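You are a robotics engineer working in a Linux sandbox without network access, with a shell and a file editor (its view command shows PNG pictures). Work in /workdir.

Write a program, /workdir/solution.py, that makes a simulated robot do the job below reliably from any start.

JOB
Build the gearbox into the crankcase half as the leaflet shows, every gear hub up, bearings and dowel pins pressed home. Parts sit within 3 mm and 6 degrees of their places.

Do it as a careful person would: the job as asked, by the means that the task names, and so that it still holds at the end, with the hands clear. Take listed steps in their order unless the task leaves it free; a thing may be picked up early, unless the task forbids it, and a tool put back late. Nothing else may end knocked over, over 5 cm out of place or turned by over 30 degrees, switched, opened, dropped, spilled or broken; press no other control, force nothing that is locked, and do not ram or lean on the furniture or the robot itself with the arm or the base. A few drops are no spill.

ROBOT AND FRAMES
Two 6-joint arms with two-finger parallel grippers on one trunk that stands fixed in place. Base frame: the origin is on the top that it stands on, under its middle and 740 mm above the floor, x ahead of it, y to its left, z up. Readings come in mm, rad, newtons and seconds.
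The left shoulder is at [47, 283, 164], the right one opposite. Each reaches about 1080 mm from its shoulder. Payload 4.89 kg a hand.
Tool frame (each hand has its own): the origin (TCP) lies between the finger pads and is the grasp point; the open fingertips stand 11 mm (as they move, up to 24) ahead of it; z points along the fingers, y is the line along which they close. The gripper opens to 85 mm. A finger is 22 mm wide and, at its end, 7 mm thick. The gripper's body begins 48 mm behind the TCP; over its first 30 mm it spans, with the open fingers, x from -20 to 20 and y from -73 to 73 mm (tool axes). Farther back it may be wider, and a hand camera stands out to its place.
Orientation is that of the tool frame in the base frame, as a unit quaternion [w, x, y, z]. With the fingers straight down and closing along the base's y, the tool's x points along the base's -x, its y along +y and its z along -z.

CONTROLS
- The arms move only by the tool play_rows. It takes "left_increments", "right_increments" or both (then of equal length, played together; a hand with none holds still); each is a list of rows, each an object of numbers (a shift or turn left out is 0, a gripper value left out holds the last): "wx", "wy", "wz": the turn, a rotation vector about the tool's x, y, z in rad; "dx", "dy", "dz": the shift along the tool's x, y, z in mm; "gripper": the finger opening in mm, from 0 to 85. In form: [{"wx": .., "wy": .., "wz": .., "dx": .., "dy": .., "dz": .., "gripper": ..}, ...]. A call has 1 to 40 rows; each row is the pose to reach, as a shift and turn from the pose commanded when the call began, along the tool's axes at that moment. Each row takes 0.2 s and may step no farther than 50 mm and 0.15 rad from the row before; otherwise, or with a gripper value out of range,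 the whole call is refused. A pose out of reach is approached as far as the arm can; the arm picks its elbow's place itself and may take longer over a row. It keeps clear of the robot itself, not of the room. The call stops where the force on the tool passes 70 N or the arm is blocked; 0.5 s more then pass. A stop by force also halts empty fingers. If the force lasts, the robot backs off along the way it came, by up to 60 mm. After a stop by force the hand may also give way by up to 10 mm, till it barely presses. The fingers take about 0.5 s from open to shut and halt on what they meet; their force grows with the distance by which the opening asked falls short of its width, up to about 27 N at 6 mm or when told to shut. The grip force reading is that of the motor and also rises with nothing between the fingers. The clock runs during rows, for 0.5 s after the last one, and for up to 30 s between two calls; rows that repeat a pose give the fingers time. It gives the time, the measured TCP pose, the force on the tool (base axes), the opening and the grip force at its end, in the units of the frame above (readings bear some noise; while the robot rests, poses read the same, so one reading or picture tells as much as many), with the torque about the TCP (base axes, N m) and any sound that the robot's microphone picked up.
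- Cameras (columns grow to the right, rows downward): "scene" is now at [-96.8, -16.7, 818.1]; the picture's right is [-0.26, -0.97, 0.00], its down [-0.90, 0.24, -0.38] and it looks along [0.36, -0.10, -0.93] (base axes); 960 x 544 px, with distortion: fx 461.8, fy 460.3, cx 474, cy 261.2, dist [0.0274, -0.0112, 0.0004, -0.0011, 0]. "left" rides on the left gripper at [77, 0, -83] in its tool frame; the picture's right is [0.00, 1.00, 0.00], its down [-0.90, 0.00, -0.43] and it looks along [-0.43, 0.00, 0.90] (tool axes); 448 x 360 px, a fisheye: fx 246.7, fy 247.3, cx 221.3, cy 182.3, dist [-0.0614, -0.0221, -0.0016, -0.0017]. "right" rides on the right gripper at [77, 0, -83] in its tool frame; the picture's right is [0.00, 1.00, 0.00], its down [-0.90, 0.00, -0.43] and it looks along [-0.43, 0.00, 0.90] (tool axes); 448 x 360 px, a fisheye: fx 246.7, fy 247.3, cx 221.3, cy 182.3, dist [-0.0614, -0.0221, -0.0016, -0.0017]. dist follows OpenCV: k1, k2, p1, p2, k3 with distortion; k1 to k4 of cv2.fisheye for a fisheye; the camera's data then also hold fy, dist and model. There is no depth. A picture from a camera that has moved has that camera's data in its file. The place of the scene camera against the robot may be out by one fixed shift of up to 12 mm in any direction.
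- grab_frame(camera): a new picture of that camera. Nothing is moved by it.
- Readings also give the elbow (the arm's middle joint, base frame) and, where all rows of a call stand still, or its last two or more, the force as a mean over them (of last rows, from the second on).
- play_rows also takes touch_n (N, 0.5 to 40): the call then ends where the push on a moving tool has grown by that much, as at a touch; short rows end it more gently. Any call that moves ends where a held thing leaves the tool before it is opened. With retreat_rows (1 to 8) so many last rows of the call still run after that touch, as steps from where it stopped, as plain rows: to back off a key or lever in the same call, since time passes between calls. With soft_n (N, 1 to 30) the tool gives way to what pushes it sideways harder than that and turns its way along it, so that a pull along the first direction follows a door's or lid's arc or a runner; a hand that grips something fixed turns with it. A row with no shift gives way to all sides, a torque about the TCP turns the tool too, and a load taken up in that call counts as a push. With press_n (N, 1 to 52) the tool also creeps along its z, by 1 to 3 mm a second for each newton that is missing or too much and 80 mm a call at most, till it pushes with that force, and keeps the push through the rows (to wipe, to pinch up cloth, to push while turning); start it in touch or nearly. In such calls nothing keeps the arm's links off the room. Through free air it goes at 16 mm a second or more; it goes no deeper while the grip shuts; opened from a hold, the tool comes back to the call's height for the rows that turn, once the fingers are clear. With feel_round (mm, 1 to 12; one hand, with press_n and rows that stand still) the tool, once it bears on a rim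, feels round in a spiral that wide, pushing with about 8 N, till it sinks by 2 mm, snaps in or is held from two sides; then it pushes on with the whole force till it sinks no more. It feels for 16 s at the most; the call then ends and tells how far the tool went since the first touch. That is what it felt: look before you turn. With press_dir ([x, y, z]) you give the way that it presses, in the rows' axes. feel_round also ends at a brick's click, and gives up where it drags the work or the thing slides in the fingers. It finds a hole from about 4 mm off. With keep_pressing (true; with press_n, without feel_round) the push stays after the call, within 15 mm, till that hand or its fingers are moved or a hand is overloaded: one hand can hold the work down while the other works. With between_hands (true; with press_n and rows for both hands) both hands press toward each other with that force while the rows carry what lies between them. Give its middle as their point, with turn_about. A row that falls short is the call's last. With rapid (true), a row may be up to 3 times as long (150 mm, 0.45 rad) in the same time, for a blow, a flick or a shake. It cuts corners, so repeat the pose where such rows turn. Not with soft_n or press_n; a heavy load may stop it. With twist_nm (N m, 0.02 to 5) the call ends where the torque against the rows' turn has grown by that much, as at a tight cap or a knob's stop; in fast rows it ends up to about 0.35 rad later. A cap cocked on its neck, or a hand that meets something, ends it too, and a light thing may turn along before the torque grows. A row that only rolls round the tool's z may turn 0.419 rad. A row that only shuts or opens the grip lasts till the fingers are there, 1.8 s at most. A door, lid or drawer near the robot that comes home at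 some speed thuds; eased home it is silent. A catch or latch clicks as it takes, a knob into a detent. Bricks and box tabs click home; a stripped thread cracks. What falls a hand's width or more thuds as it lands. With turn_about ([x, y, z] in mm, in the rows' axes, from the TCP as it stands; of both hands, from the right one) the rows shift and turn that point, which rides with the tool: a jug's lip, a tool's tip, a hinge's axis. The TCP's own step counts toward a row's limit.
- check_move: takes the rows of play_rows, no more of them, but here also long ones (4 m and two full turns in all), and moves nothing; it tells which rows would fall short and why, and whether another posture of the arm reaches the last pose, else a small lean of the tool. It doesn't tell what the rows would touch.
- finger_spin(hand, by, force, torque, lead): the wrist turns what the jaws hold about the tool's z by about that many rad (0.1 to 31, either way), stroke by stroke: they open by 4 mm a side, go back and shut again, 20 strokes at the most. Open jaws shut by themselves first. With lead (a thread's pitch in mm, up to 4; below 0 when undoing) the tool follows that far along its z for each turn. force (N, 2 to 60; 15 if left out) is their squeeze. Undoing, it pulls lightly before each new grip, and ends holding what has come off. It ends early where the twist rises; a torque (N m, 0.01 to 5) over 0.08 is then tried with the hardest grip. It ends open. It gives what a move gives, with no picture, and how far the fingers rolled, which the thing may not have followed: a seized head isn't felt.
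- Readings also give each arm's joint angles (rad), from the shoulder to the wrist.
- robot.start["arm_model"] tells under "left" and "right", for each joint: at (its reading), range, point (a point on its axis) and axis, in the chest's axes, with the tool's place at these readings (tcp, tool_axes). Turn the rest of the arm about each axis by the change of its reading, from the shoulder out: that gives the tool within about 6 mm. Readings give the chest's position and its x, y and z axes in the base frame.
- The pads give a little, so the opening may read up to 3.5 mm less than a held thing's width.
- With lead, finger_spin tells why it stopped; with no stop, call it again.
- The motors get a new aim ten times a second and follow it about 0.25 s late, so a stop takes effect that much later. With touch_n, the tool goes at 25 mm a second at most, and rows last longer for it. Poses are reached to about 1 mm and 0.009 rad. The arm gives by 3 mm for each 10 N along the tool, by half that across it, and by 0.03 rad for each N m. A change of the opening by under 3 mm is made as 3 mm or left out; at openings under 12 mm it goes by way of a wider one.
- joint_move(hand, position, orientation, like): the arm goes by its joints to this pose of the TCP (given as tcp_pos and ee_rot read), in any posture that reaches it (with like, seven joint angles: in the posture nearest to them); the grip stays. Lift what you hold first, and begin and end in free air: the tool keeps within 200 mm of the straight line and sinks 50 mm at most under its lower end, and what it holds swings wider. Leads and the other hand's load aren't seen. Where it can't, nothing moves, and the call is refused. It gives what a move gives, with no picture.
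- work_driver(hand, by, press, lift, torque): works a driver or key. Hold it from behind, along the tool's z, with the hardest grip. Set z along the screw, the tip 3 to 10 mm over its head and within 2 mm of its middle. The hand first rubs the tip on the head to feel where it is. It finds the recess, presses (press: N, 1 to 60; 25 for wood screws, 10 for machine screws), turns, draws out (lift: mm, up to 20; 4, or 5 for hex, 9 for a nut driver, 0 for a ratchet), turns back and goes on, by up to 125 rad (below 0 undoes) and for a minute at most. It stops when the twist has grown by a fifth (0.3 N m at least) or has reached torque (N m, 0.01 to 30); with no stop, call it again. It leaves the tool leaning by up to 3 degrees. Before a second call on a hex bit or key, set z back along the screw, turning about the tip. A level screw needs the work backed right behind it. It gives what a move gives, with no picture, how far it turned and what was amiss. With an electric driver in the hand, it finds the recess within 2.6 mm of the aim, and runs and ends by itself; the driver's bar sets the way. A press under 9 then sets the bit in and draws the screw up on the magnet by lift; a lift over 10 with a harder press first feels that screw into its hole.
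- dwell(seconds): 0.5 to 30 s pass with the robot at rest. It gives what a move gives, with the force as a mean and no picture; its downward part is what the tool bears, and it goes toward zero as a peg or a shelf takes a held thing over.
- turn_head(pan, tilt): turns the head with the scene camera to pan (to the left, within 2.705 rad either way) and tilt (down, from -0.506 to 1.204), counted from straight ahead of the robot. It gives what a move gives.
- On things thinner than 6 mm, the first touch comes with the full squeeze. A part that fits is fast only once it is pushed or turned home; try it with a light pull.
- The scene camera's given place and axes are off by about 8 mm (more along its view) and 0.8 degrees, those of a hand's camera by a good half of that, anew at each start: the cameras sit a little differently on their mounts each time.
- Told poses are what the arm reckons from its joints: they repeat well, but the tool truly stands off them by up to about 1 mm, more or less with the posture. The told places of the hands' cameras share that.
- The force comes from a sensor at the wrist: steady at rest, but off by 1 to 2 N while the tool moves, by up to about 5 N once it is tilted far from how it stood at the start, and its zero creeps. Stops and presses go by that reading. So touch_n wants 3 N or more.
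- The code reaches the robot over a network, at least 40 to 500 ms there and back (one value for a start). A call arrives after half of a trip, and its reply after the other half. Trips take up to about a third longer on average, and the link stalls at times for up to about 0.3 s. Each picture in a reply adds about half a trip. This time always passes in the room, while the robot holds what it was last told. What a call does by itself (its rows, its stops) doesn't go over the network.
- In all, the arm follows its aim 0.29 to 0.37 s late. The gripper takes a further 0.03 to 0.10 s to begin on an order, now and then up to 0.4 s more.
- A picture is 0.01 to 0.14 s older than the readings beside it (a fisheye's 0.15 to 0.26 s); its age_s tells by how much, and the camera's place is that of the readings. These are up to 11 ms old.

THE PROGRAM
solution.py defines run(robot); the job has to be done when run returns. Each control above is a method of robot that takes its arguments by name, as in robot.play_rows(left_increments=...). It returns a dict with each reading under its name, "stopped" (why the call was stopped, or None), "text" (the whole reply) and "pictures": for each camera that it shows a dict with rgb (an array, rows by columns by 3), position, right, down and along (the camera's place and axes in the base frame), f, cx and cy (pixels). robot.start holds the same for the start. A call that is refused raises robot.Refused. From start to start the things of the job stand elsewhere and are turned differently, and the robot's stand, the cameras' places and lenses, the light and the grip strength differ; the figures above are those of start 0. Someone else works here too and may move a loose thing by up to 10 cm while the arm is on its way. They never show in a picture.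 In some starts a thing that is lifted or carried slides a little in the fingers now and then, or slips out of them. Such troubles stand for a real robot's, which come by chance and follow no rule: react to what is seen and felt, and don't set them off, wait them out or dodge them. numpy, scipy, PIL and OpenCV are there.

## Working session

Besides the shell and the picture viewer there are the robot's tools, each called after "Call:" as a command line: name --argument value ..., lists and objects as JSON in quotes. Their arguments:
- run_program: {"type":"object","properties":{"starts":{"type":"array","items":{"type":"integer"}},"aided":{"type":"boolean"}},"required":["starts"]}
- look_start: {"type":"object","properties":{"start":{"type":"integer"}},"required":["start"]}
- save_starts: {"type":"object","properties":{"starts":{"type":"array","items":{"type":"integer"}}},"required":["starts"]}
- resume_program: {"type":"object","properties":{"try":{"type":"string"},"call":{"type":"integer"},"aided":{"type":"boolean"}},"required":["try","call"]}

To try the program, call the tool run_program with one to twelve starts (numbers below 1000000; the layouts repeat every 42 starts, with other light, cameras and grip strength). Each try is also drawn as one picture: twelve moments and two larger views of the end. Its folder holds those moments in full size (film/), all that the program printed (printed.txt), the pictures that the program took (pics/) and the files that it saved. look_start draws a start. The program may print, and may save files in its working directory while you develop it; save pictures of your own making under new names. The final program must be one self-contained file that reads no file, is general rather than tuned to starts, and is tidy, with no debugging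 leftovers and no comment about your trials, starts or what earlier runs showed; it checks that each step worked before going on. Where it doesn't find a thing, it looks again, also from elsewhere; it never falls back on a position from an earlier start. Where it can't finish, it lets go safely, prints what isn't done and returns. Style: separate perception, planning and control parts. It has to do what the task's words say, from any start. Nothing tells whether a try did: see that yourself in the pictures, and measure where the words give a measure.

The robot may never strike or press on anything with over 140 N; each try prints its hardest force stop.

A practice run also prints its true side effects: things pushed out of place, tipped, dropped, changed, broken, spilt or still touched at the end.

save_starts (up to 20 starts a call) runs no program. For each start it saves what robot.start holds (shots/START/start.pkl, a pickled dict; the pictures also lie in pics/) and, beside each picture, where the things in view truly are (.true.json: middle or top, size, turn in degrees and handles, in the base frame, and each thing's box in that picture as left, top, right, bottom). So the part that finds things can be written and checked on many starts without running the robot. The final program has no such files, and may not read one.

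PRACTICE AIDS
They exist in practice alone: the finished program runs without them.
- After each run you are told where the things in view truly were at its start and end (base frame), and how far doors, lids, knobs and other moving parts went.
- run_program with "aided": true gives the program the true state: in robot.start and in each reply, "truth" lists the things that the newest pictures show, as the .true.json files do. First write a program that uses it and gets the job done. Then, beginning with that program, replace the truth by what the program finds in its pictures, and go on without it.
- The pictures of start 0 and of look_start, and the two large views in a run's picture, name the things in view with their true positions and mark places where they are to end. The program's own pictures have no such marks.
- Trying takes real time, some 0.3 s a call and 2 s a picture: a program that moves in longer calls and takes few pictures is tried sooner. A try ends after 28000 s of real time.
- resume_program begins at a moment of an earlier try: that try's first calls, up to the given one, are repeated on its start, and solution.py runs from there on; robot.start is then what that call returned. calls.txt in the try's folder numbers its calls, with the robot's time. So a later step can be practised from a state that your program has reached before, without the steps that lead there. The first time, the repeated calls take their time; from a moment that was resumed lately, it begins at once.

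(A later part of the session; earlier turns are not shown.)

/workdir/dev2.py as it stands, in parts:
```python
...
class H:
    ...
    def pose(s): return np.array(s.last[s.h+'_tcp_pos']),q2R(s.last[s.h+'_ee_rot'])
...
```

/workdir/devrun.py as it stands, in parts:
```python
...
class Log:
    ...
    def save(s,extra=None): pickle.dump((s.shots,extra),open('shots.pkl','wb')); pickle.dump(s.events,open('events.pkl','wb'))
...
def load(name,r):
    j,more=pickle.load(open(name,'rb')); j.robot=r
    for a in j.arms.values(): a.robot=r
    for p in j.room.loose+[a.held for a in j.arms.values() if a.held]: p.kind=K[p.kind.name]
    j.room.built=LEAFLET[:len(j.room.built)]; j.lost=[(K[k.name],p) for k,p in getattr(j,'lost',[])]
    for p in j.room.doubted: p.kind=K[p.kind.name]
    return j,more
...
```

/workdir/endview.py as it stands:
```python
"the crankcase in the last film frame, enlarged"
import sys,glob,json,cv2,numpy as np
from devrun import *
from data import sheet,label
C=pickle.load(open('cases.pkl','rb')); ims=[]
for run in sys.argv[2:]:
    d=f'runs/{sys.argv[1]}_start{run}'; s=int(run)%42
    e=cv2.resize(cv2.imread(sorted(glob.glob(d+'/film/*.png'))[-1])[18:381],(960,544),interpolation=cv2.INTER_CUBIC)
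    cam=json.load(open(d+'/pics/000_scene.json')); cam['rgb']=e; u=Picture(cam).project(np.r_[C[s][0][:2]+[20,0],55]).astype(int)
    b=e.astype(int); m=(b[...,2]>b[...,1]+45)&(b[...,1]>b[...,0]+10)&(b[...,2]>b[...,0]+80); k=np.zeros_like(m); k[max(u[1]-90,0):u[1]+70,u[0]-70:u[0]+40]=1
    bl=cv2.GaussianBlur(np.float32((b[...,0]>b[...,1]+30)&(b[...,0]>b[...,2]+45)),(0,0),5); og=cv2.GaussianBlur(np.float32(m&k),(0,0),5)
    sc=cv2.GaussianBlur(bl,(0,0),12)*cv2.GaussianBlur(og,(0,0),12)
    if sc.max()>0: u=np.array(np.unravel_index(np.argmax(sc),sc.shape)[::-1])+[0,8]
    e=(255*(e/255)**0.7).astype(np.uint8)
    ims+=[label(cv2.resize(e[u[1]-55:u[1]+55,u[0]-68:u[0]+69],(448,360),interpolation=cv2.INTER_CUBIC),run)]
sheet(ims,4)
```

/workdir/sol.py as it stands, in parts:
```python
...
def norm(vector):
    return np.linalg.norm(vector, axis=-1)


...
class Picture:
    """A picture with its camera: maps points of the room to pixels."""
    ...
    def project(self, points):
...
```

```bash
cd /workdir && cat > z8.py <<'E'
import pickle,glob,sys
sys.path.insert(0,'/workdir')
from devrun import *
from PIL import Image
crops=[]
for d in sorted(glob.glob('runs/040_start*'))+sorted(glob.glob('runs/031_start*')):
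    shots,_=pickle.load(open(d+'/shots.pkl','rb'))
    last=[s for s in shots if s['truth']][-1]
    print(d[5:],'EMPTY' if not shots[-1]['truth'] else 'list ',[(t['tilt'],t['centre'][2]) for t in last['truth'] if t['name']=='dowel pin'])
    looks=[s for s in shots if s['tag']=='look dowel pin' and s['truth']]
    if len(looks)>1 and len(crops)<12:
        s=looks[1]; pic=Picture(s['data'])
        ts=[t for t in s['truth'] if t['name']=='dowel pin']; t=min(ts,key=lambda t:norm(t['centre']-pic.pose.p))
        u=pic.project(np.array(t['centre'],float)).astype(int); c=s['data']['rgb'][max(u[1]-28,0):u[1]+28,max(u[0]-28,0):u[0]+28]
        if c.shape[:2]==(56,56): crops.append(cv2.resize(c,(224,224),interpolation=cv2.INTER_CUBIC))
while len(crops)<12: crops.append(0*crops[0])
Image.fromarray(np.vstack([np.hstack(crops[:6]),np.hstack(crops[6:12])])).save('v/a.png')
E
python z8.py
```

```text
040_start158 EMPTY [(90, 5.0), (179, 63.0)]
040_start159 EMPTY [(90, 5.0), (178, 63.0)]
040_start160 list  [(180, 50.0), (0, 50.0)]
040_start161 list  [(180, 50.0), (180, 50.0)]
040_start162 list  [(0, 50.0), (180, 50.0)]
040_start163 list  [(180, 50.0), (180, 50.0)]
040_start164 list  [(90, 19.0), (0, 50.0)]
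040_start165 list  [(180, 50.0), (180, 50.0)]
040_start166 list  [(180, 50.0), (180, 50.0)]
040_start167 list  [(180, 50.0), (0, 50.0)]
040_start196 EMPTY [(90, 5.0), (180, 51.0)]
040_start197 list  [(0, 50.0), (180, 50.0)]
031_start112 list  [(180, 50.0), (180, 50.0)]
031_start113 list  [(90, 5.0), (90, 5.0)]
031_start114 list  [(0, 50.0), (0, 50.0)]
031_start115 list  [(180, 50.0), (0, 50.0)]
031_start116 EMPTY [(90, 5.0), (180, 51.0)]
031_start117 list  [(90, 5.0), (90, 5.0)]
031_start118 list  [(180, 50.0), (0, 50.0)]
031_start119 list  [(180, 50.0), (180, 50.0)]
031_start120 list  [(0, 50.0), (180, 50.0)]
031_start121 EMPTY [(180, 51.0), (90, 5.0)]
031_start122 list  [(90, 5.0), (90, 5.0)]
031_start123 EMPTY [(176, 62.0), (90, 5.0)]
```

View /workdir/v/a.png

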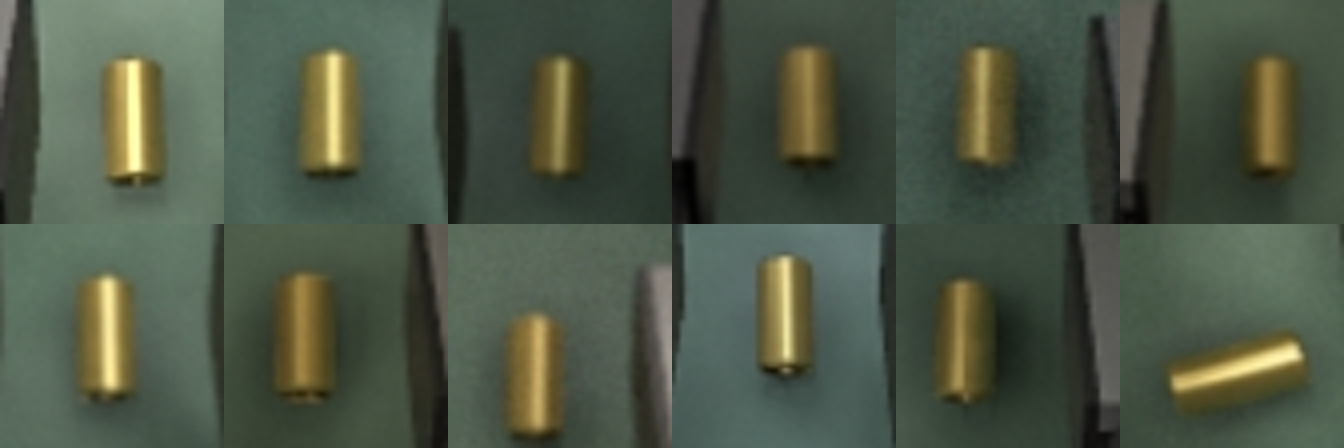

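Call:
run_program --starts '[180,181,182,183,184,185,186,187,188,189,190,191]'

```text
start 180: the program ran to its end; ended at 973 s after 452 calls; force stops 0; side effects: none; picture: runs/045_start180/film.png
truly, at the start (base frame, mm): smallest black gear middle [326.0, 506.0, 9.0], turned 102.0 degrees; largest silver gear middle [526.0, -180.0, 9.0], turned 24.0 degrees; small black gear middle [225.0, 317.0, 9.0], turned -30.0 degrees; large silver gear middle [134.0, 67.0, 9.0], turned 125.0 degrees; large black gear middle [106.0, 227.0, 9.0], turned -131.0 degrees; small silver gear middle [197.0, -205.0, 9.0], turned -39.0 degrees; largest black gear middle [324.0, 336.0, 9.0], turned 142.0 degrees; smallest silver gear middle [246.0, -80.0, 9.0], turned 4.0 degrees; wide shift fork middle [426.0, 64.0, 8.0], turned -61.0 degrees; narrow shift fork middle [513.0, 405.0, 8.0], turned -156.0 degrees; shift drum middle [380.0, 551.0, 35.0], turned -37.0 degrees; small ball bearing middle [262.0, 436.0, 5.0], turned 4.0 degrees; large ball bearing middle [252.0, -10.0, 6.0], turned -149.0 degrees; dowel pin middle [430.0, 480.0, 5.0], turned 20.0 degrees; dowel pin middle [546.0, 515.0, 5.0], turned -167.0 degrees; gearbox leaflet middle [589.0, 142.0, 133.0], turned -90.0 degrees
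truly, at the end (base frame, mm): 
the largest silver gear is not where it was; trying again
The gearbox is built.

start 181: the program ran to its end; ended at 1113 s after 514 calls; force stops 0; side effects: none; picture: runs/045_start181/film.png
truly, at the start (base frame, mm): smallest black gear middle [440.0, 328.0, 9.0], turned 66.0 degrees; largest silver gear middle [304.0, -175.0, 9.0], turned -17.0 degrees; small black gear middle [202.0, 538.0, 9.0], turned -74.0 degrees; large silver gear middle [193.0, 45.0, 9.0], turned -86.0 degrees; large black gear middle [148.0, 244.0, 9.0], turned -171.0 degrees; small silver gear middle [375.0, -66.0, 9.0], turned -7.0 degrees; largest black gear middle [223.0, 438.0, 9.0], turned -74.0 degrees; smallest silver gear middle [548.0, -125.0, 9.0], turned 114.0 degrees; wide shift fork middle [477.0, 152.0, 8.0], turned -123.0 degrees; narrow shift fork middle [459.0, 249.0, 8.0], turned 20.0 degrees; shift drum middle [440.0, 484.0, 35.0], turned -111.0 degrees; small ball bearing middle [367.0, 588.0, 5.0], turned 73.0 degrees; large ball bearing middle [366.0, 33.0, 6.0], turned 13.0 degrees; dowel pin middle [356.0, 345.0, 5.0], turned 73.0 degrees; dowel pin middle [588.0, 449.0, 5.0], turned -128.0 degrees; gearbox leaflet middle [641.0, 204.0, 133.0], turned -88.0 degrees
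truly, at the end (base frame, mm): 
The gearbox is built.

start 182: the program ran to its end; ended at 1147 s after 586 calls; force stops 0; side effects: none; picture: runs/045_start182/film.png
truly, at the start (base frame, mm): smallest black gear middle [159.0, 272.0, 9.0], turned -79.0 degrees; largest silver gear middle [285.0, -388.0, 9.0], turned 48.0 degrees; small black gear middle [126.0, -45.0, 9.0], turned -76.0 degrees; large silver gear middle [110.0, -175.0, 9.0], turned -54.0 degrees; large black gear middle [53.0, 157.0, 9.0], turned -77.0 degrees; small silver gear middle [127.0, -276.0, 9.0], turned -94.0 degrees; largest black gear middle [314.0, 388.0, 9.0], turned -53.0 degrees; smallest silver gear middle [237.0, -215.0, 9.0], turned 90.0 degrees; wide shift fork middle [339.0, -95.0, 8.0], turned 117.0 degrees; narrow shift fork middle [350.0, 18.0, 8.0], turned 78.0 degrees; shift drum middle [315.0, 128.0, 35.0], turned 68.0 degrees; small ball bearing middle [267.0, 285.0, 5.0], turned -160.0 degrees; large ball bearing middle [313.0, -225.0, 6.0], turned 68.0 degrees; dowel pin middle [137.0, 138.0, 5.0], turned 112.0 degrees; dowel pin middle [365.0, 314.0, 5.0], turned -116.0 degrees; gearbox leaflet middle [516.0, -60.0, 133.0], turned -93.0 degrees
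truly, at the end (base frame, mm): smallest black gear middle [205.0, 34.0, 35.0], turned 44.0 degrees; largest silver gear middle [205.0, -18.0, 35.0], turned 129.0 degrees; small black gear middle [205.0, 35.0, 52.0], turned -25.0 degrees; large silver gear middle [205.0, -18.0, 52.0], turned 15.0 degrees; large black gear middle [205.0, 35.0, 69.0], turned -16.0 degrees; small silver gear middle [205.0, -18.0, 69.0], turned 96.0 degrees; largest black gear middle [205.0, 34.0, 86.0], turned 9.0 degrees; smallest silver gear middle [205.0, -18.0, 86.0], turned 151.0 degrees; wide shift fork middle [230.0, -4.0, 61.0], turned -150.0 degrees; narrow shift fork middle [231.0, 20.0, 78.0], turned 149.0 degrees; shift drum middle [280.0, 8.0, 58.0], turned 42.0 degrees; small ball bearing middle [205.0, 34.0, 100.0], turned -158.0 degrees; large ball bearing middle [205.0, -18.0, 101.0], turned 138.0 degrees; dowel pin middle [205.0, -83.0, 50.0], turned -40.0 degrees; dowel pin middle [205.0, 91.0, 50.0], turned 73.0 degrees
the narrow shift fork's jaws do not pass the hub; trying again
the small ball bearing is not where it was; trying again
The gearbox is built.

start 183: the program ran to its end; ended at 1129 s after 518 calls; force stops 0; side effects: none; picture: runs/045_start183/film.png
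truly, at the start (base frame, mm): smallest black gear middle [349.0, 47.0, 9.0], turned 97.0 degrees; largest silver gear middle [399.0, -143.0, 9.0], turned 106.0 degrees; small black gear middle [124.0, 205.0, 9.0], turned 97.0 degrees; large silver gear middle [277.0, -68.0, 9.0], turned 168.0 degrees; large black gear middle [179.0, 519.0, 9.0], turned -37.0 degrees; small silver gear middle [218.0, -167.0, 9.0], turned -18.0 degrees; largest black gear middle [379.0, 443.0, 9.0], turned -122.0 degrees; smallest silver gear middle [95.0, -18.0, 9.0], turned -79.0 degrees; wide shift fork middle [446.0, 81.0, 8.0], turned -82.0 degrees; narrow shift fork middle [428.0, 220.0, 8.0], turned -26.0 degrees; shift drum middle [438.0, 388.0, 16.0], turned -179.0 degrees; small ball bearing middle [215.0, 313.0, 5.0], turned -123.0 degrees; large ball bearing middle [380.0, -20.0, 6.0], turned -165.0 degrees; dowel pin middle [145.0, 353.0, 5.0], turned 129.0 degrees; dowel pin middle [423.0, 145.0, 5.0], turned -159.0 degrees; gearbox leaflet middle [589.0, 164.0, 133.0], turned -90.0 degrees
truly, at the end (base frame, mm): 
the smallest black gear is not where it was; trying again
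The gearbox is built.

start 184: the program ran to its end; ended at 1023 s after 438 calls; force stops 0; side effects: none; picture: runs/045_start184/film.png
truly, at the start (base frame, mm): smallest black gear middle [310.0, 542.0, 9.0], turned -134.0 degrees; largest silver gear middle [491.0, -163.0, 9.0], turned -140.0 degrees; small black gear middle [279.0, 355.0, 9.0], turned -110.0 degrees; large silver gear middle [287.0, -91.0, 9.0], turned -133.0 degrees; large black gear middle [371.0, 284.0, 9.0], turned 8.0 degrees; small silver gear middle [154.0, -202.0, 9.0], turned 26.0 degrees; largest black gear middle [363.0, 393.0, 9.0], turned 156.0 degrees; smallest silver gear middle [160.0, 96.0, 9.0], turned -157.0 degrees; wide shift fork middle [485.0, 441.0, 8.0], turned 168.0 degrees; narrow shift fork middle [393.0, 52.0, 8.0], turned 144.0 degrees; shift drum middle [404.0, 495.0, 35.0], turned -178.0 degrees; small ball bearing middle [284.0, 432.0, 5.0], turned -12.0 degrees; large ball bearing middle [178.0, 12.0, 6.0], turned -101.0 degrees; dowel pin middle [189.0, 350.0, 5.0], turned -49.0 degrees; dowel pin middle [329.0, 465.0, 5.0], turned -93.0 degrees; gearbox leaflet middle [578.0, 145.0, 133.0], turned -91.0 degrees
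truly, at the end (base frame, mm): 
The gearbox is built.

start 185: the program ran to its end; ended at 1304 s after 576 calls; force stops 0; side effects: none; picture: runs/045_start185/film.png
truly, at the start (base frame, mm): smallest black gear middle [405.0, 77.0, 9.0], turned 175.0 degrees; largest silver gear middle [457.0, -325.0, 9.0], turned 88.0 degrees; small black gear middle [120.0, 273.0, 9.0], turned 71.0 degrees; large silver gear middle [224.0, -295.0, 9.0], turned 145.0 degrees; large black gear middle [514.0, 226.0, 9.0], turned -12.0 degrees; small silver gear middle [105.0, -256.0, 9.0], turned 90.0 degrees; largest black gear middle [34.0, 281.0, 9.0], turned -63.0 degrees; smallest silver gear middle [343.0, -250.0, 9.0], turned -15.0 degrees; wide shift fork middle [248.0, 201.0, 8.0], turned -52.0 degrees; narrow shift fork middle [50.0, 121.0, 8.0], turned -113.0 degrees; shift drum middle [332.0, 233.0, 35.0], turned -118.0 degrees; small ball bearing middle [247.0, 443.0, 5.0], turned -128.0 degrees; large ball bearing middle [335.0, 0.0, 6.0], turned 60.0 degrees; dowel pin middle [414.0, 19.0, 5.0], turned -30.0 degrees; dowel pin middle [327.0, 297.0, 5.0], turned 136.0 degrees; gearbox leaflet middle [548.0, -56.0, 133.0], turned -90.0 degrees
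truly, at the end (base frame, mm): 
the small black gear has slipped out; trying again
the large black gear has slipped out; trying again
the small silver gear has slipped out; trying again
the small silver gear has slipped out; trying again
the large ball bearing is not where it was; trying again
The gearbox is built.

start 186: the program ran to its end; ended at 983 s after 457 calls; force stops 0; side effects: none; picture: runs/045_start186/film.png
truly, at the start (base frame, mm): smallest black gear middle [478.0, 249.0, 9.0], turned 142.0 degrees; largest silver gear middle [457.0, -131.0, 9.0], turned 138.0 degrees; small black gear middle [379.0, 496.0, 9.0], turned -161.0 degrees; large silver gear middle [181.0, 91.0, 9.0], turned 59.0 degrees; large black gear middle [359.0, 413.0, 9.0], turned 2.0 degrees; small silver gear middle [204.0, -159.0, 9.0], turned 22.0 degrees; largest black gear middle [194.0, 200.0, 9.0], turned 3.0 degrees; smallest silver gear middle [434.0, -13.0, 9.0], turned -42.0 degrees; wide shift fork middle [463.0, 188.0, 8.0], turned -169.0 degrees; narrow shift fork middle [499.0, 519.0, 8.0], turned 4.0 degrees; shift drum middle [443.0, 442.0, 35.0], turned -10.0 degrees; small ball bearing middle [384.0, 350.0, 5.0], turned -86.0 degrees; large ball bearing middle [442.0, 88.0, 6.0], turned 101.0 degrees; dowel pin middle [440.0, 642.0, 5.0], turned 13.0 degrees; dowel pin middle [295.0, 349.0, 5.0], turned -177.0 degrees; gearbox leaflet middle [648.0, 202.0, 133.0], turned -91.0 degrees
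truly, at the end (base frame, mm): 
the right arm has no way there; trying again
the dowel pin is not where it was; trying again
The gearbox is built.

start 187: the program ran to its end; ended at 1098 s after 538 calls; force stops 0; side effects: none; picture: runs/045_start187/film.png
truly, at the start (base frame, mm): smallest black gear middle [345.0, 96.0, 9.0], turned -89.0 degrees; largest silver gear middle [274.0, -284.0, 9.0], turned 145.0 degrees; small black gear middle [535.0, 225.0, 9.0], turned -33.0 degrees; large silver gear middle [261.0, -160.0, 9.0], turned -121.0 degrees; large black gear middle [227.0, 323.0, 9.0], turned 143.0 degrees; small silver gear middle [108.0, -293.0, 9.0], turned 99.0 degrees; largest black gear middle [417.0, 273.0, 9.0], turned 5.0 degrees; smallest silver gear middle [31.0, -128.0, 9.0], turned -75.0 degrees; wide shift fork middle [362.0, -61.0, 8.0], turned -115.0 degrees; narrow shift fork middle [208.0, 229.0, 8.0], turned 124.0 degrees; shift drum middle [89.0, -58.0, 35.0], turned 56.0 degrees; small ball bearing middle [325.0, 213.0, 5.0], turned -20.0 degrees; large ball bearing middle [398.0, -245.0, 6.0], turned -156.0 degrees; dowel pin middle [77.0, 204.0, 5.0], turned 88.0 degrees; dowel pin middle [152.0, 208.0, 5.0], turned 27.0 degrees; gearbox leaflet middle [545.0, -68.0, 133.0], turned -90.0 degrees
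truly, at the end (base frame, mm): smallest black gear middle [205.0, 34.0, 35.0], turned 47.0 degrees; largest silver gear middle [205.0, -18.0, 35.0], turned 136.0 degrees; small black gear middle [205.0, 35.0, 52.0], turned 26.0 degrees; large silver gear middle [205.0, -18.0, 52.0], turned -66.0 degrees; large black gear middle [205.0, 34.0, 69.0], turned -147.0 degrees; small silver gear middle [205.0, -18.0, 69.0], turned -92.0 degrees; largest black gear middle [205.0, 34.0, 86.0], turned 75.0 degrees; smallest silver gear middle [205.0, -18.0, 86.0], turned -15.0 degrees; wide shift fork middle [230.0, -4.0, 61.0], turned -151.0 degrees; narrow shift fork middle [231.0, 20.0, 78.0], turned 150.0 degrees; shift drum middle [280.0, 8.0, 58.0], turned -110.0 degrees; small ball bearing middle [205.0, 34.0, 100.0], turned -17.0 degrees; large ball bearing middle [205.0, -18.0, 101.0], turned -89.0 degrees; dowel pin middle [205.0, 91.0, 50.0], turned 121.0 degrees; dowel pin middle [205.0, -83.0, 50.0], turned -35.0 degrees
the smallest black gear has slipped out; trying again
the largest silver gear is not where it was; trying again
the largest silver gear lies otherwise than thought; trying again
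the large silver gear has slipped out; trying again
The gearbox is built.

start 188: the program ran to its end; ended at 943 s after 467 calls; force stops 0; side effects: none; picture: runs/045_start188/film.png
truly, at the start (base frame, mm): smallest black gear middle [323.0, 62.0, 9.0], turned 84.0 degrees; largest silver gear middle [331.0, -350.0, 9.0], turned -79.0 degrees; small black gear middle [143.0, 205.0, 9.0], turned -74.0 degrees; large silver gear middle [91.0, -55.0, 9.0], turned -3.0 degrees; large black gear middle [124.0, 130.0, 9.0], turned 56.0 degrees; small silver gear middle [78.0, -215.0, 9.0], turned 160.0 degrees; largest black gear middle [410.0, 344.0, 9.0], turned 130.0 degrees; smallest silver gear middle [432.0, -323.0, 9.0], turned 38.0 degrees; wide shift fork middle [265.0, -148.0, 8.0], turned 8.0 degrees; narrow shift fork middle [325.0, -58.0, 8.0], turned -121.0 degrees; shift drum middle [222.0, 415.0, 35.0], turned 119.0 degrees; small ball bearing middle [290.0, 276.0, 5.0], turned 47.0 degrees; large ball bearing middle [201.0, -217.0, 6.0], turned 15.0 degrees; dowel pin middle [119.0, 289.0, 5.0], turned -95.0 degrees; dowel pin middle [352.0, 232.0, 5.0], turned -173.0 degrees; gearbox leaflet middle [533.0, 58.0, 133.0], turned -85.0 degrees
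truly, at the end (base frame, mm): smallest black gear middle [205.0, 34.0, 35.0], turned 170.0 degrees; largest silver gear middle [205.0, -18.0, 35.0], turned -15.0 degrees; small black gear middle [205.0, 34.0, 52.0], turned -113.0 degrees; large silver gear middle [205.0, -18.0, 52.0], turned -74.0 degrees; large black gear middle [205.0, 34.0, 69.0], turned 106.0 degrees; small silver gear middle [205.0, -18.0, 69.0], turned -15.0 degrees; largest black gear middle [205.0, 34.0, 86.0], turned -176.0 degrees; smallest silver gear middle [205.0, -18.0, 86.0], turned 98.0 degrees; wide shift fork middle [230.0, -4.0, 61.0], turned -150.0 degrees; narrow shift fork middle [231.0, 20.0, 78.0], turned 150.0 degrees; shift drum middle [280.0, 8.0, 58.0], turned 69.0 degrees; small ball bearing middle [205.0, 34.0, 100.0], turned 47.0 degrees; large ball bearing middle [205.0, -18.0, 101.0], turned 165.0 degrees; dowel pin middle [205.0, -83.0, 50.0], turned -81.0 degrees; dowel pin middle [205.0, 91.0, 50.0], turned 65.0 degrees
The gearbox is built.

start 189: the program ran to its end; ended at 1224 s after 576 calls; force stops 0; side effects: none; picture: runs/045_start189/film.png
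truly, at the start (base frame, mm): smallest black gear middle [401.0, 330.0, 9.0], turned 83.0 degrees; largest silver gear middle [149.0, -133.0, 9.0], turned 25.0 degrees; small black gear middle [116.0, 282.0, 9.0], turned 59.0 degrees; large silver gear middle [385.0, -7.0, 9.0], turned 8.0 degrees; large black gear middle [94.0, 189.0, 9.0], turned -94.0 degrees; small silver gear middle [250.0, -271.0, 9.0], turned -128.0 degrees; largest black gear middle [322.0, 302.0, 9.0], turned 102.0 degrees; smallest silver gear middle [406.0, -200.0, 9.0], turned -175.0 degrees; wide shift fork middle [86.0, 88.0, 8.0], turned -73.0 degrees; narrow shift fork middle [360.0, 169.0, 8.0], turned -67.0 degrees; shift drum middle [517.0, 413.0, 35.0], turned -43.0 degrees; small ball bearing middle [219.0, 340.0, 5.0], turned 140.0 degrees; large ball bearing middle [300.0, 39.0, 6.0], turned 169.0 degrees; dowel pin middle [306.0, 363.0, 5.0], turned -66.0 degrees; dowel pin middle [359.0, 80.0, 5.0], turned 177.0 degrees; gearbox leaflet middle [542.0, 100.0, 133.0], turned -90.0 degrees
truly, at the end (base frame, mm): largest silver gear middle [205.0, 82.0, 35.0], turned 75.0 degrees; large silver gear middle [205.0, 81.0, 52.0], turned 7.0 degrees; large black gear middle [205.0, 134.0, 69.0], turned -4.0 degrees; small silver gear middle [205.0, 81.0, 69.0], turned -79.0 degrees; largest black gear middle [205.0, 134.0, 86.0], turned -166.0 degrees; smallest silver gear middle [205.0, 81.0, 86.0], turned -74.0 degrees; wide shift fork middle [231.0, 96.0, 61.0], turned -149.0 degrees; narrow shift fork middle [231.0, 120.0, 78.0], turned 150.0 degrees; shift drum middle [280.0, 108.0, 58.0], turned -82.0 degrees; small ball bearing middle [205.0, 134.0, 100.0], turned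 131.0 degrees; large ball bearing middle [205.0, 82.0, 101.0], turned -97.0 degrees; dowel pin middle [205.0, 17.0, 50.0], turned -130.0 degrees; dowel pin middle [205.0, 191.0, 50.0], turned 93.0 degrees
the smallest black gear has slipped out; trying again
the large silver gear has slipped out; trying again
The gearbox is built.

start 190: the program ran to its end; ended at 1034 s after 433 calls; force stops 0; side effects: none; picture: runs/045_start190/film.png
truly, at the start (base frame, mm): smallest black gear middle [117.0, 307.0, 9.0], turned 52.0 degrees; largest silver gear middle [344.0, -204.0, 9.0], turned 101.0 degrees; small black gear middle [322.0, 483.0, 9.0], turned 90.0 degrees; large silver gear middle [194.0, -131.0, 9.0], turned 12.0 degrees; large black gear middle [281.0, 320.0, 9.0], turned -154.0 degrees; small silver gear middle [457.0, -161.0, 9.0], turned -92.0 degrees; largest black gear middle [371.0, 392.0, 9.0], turned 117.0 degrees; smallest silver gear middle [149.0, 72.0, 9.0], turned -5.0 degrees; wide shift fork middle [393.0, 52.0, 8.0], turned -31.0 degrees; narrow shift fork middle [419.0, 178.0, 8.0], turned -88.0 degrees; shift drum middle [276.0, 399.0, 35.0], turned -61.0 degrees; small ball bearing middle [346.0, 228.0, 5.0], turned 110.0 degrees; large ball bearing middle [246.0, -233.0, 6.0], turned 118.0 degrees; dowel pin middle [511.0, 386.0, 5.0], turned -137.0 degrees; dowel pin middle [268.0, 499.0, 5.0], turned 52.0 degrees; gearbox leaflet middle [592.0, 100.0, 133.0], turned -90.0 degrees
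truly, at the end (base frame, mm): smallest black gear middle [255.0, 134.0, 35.0], turned 47.0 degrees; largest silver gear middle [255.0, 82.0, 35.0], turned 145.0 degrees; small black gear middle [255.0, 134.0, 52.0], turned -159.0 degrees; large silver gear middle [255.0, 81.0, 52.0], turned 54.0 degrees; large black gear middle [255.0, 134.0, 69.0], turned -45.0 degrees; small silver gear middle [255.0, 81.0, 69.0], turned -2.0 degrees; largest black gear middle [255.0, 134.0, 86.0], turned -134.0 degrees; smallest silver gear middle [255.0, 82.0, 86.0], turned 85.0 degrees; wide shift fork middle [280.0, 96.0, 61.0], turned -150.0 degrees; narrow shift fork middle [281.0, 120.0, 78.0], turned 150.0 degrees; shift drum middle [330.0, 108.0, 58.0], turned -81.0 degrees; small ball bearing middle [255.0, 134.0, 100.0], turned 107.0 degrees; large ball bearing middle [255.0, 82.0, 101.0], turned -172.0 degrees; dowel pin middle [255.0, 191.0, 50.0], turned 83.0 degrees; dowel pin middle [255.0, 17.0, 50.0], turned -142.0 degrees
The gearbox is built.

start 191: the program ran to its end; ended at 1005 s after 423 calls; force stops 0; side effects: none; picture: runs/045_start191/film.png
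truly, at the start (base frame, mm): smallest black gear middle [172.0, 262.0, 9.0], turned 137.0 degrees; largest silver gear middle [421.0, -161.0, 9.0], turned 7.0 degrees; small black gear middle [479.0, 317.0, 9.0], turned -131.0 degrees; large silver gear middle [223.0, -17.0, 9.0], turned -90.0 degrees; large black gear middle [326.0, 39.0, 9.0], turned -126.0 degrees; small silver gear middle [211.0, -162.0, 9.0], turned -70.0 degrees; largest black gear middle [421.0, 405.0, 9.0], turned 1.0 degrees; smallest silver gear middle [175.0, 135.0, 9.0], turned -148.0 degrees; wide shift fork middle [482.0, 147.0, 8.0], turned -71.0 degrees; narrow shift fork middle [361.0, 542.0, 8.0], turned -30.0 degrees; shift drum middle [426.0, 225.0, 35.0], turned 28.0 degrees; small ball bearing middle [519.0, 550.0, 5.0], turned -39.0 degrees; large ball bearing middle [403.0, 32.0, 6.0], turned 37.0 degrees; dowel pin middle [546.0, 480.0, 5.0], turned 109.0 degrees; dowel pin middle [225.0, 524.0, 5.0], turned -129.0 degrees; gearbox leaflet middle [635.0, 209.0, 133.0], turned -89.0 degrees
truly, at the end (base frame, mm): 
the large ball bearing has slipped out; trying again
The gearbox is built.
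```

```bash
cd /workdir && python endview.py 045 180 181 183 184 185 186 191; cat runs/043_start1[67]*/printed.txt runs/045_start*/printed.txt | sed 's/the .* has slipped/SLIP/; s/the .* is not where it was/MOVED/; s/the .* lies otherwise/OTHERWISE/' | sort | uniq -c; grep -l slipped runs/043_*/printed.txt runs/045_*/printed.txt | wc -l
```

```text
      8 MOVED; trying again
      7 OTHERWISE than thought; trying again
     26 SLIP out; trying again
     24 The gearbox is built.
      1 the large ball bearing does not go into its place; trying again
      1 the narrow shift fork's jaws do not pass the hub; trying again
      2 the right arm has no way there; trying again
10
```

View /workdir/v/a.png

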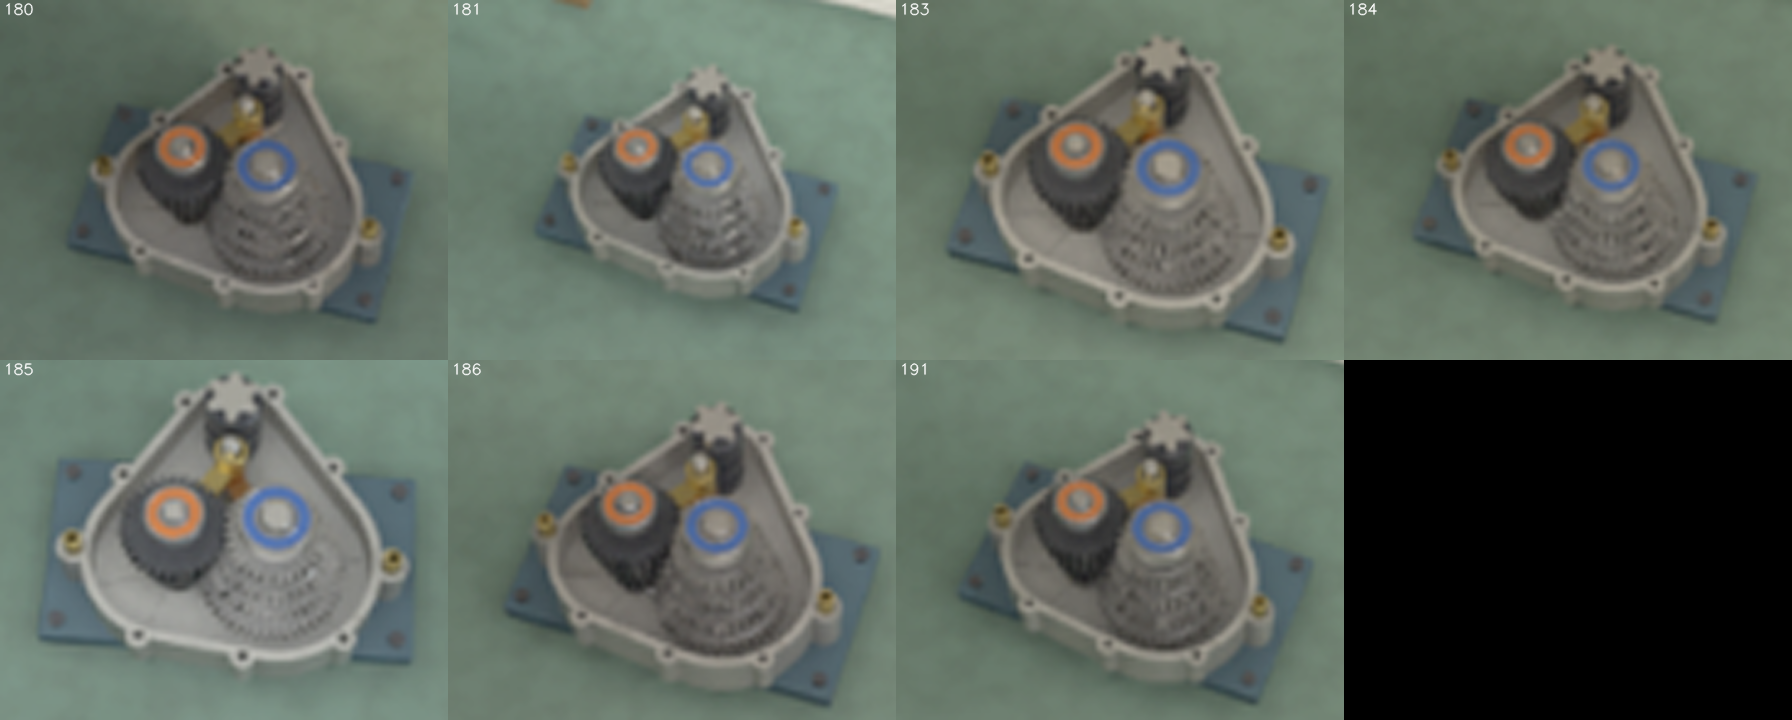

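```bash
cd /workdir && cmp solution.py runs/045_start191/solution.py && cmp solution.py runs/043_start168/solution.py && echo same; grep -n "^import\|^from" solution.py; grep -c "open(\|pickle\|np.load\|imread\|truth" solution.py; python lint.py; wc -l solution.py
```

```text
same
6:from contextlib import suppress
7:from dataclasses import dataclass, replace
8:from functools import cached_property
9:from itertools import takewhile
11:import cv2
12:import numpy as np
13:from scipy.optimize import least_squares
14:from scipy.sparse.csgraph import dijkstra
15:from scipy.spatial.transform import Rotation
0
unused def run
2652 solution.py
```

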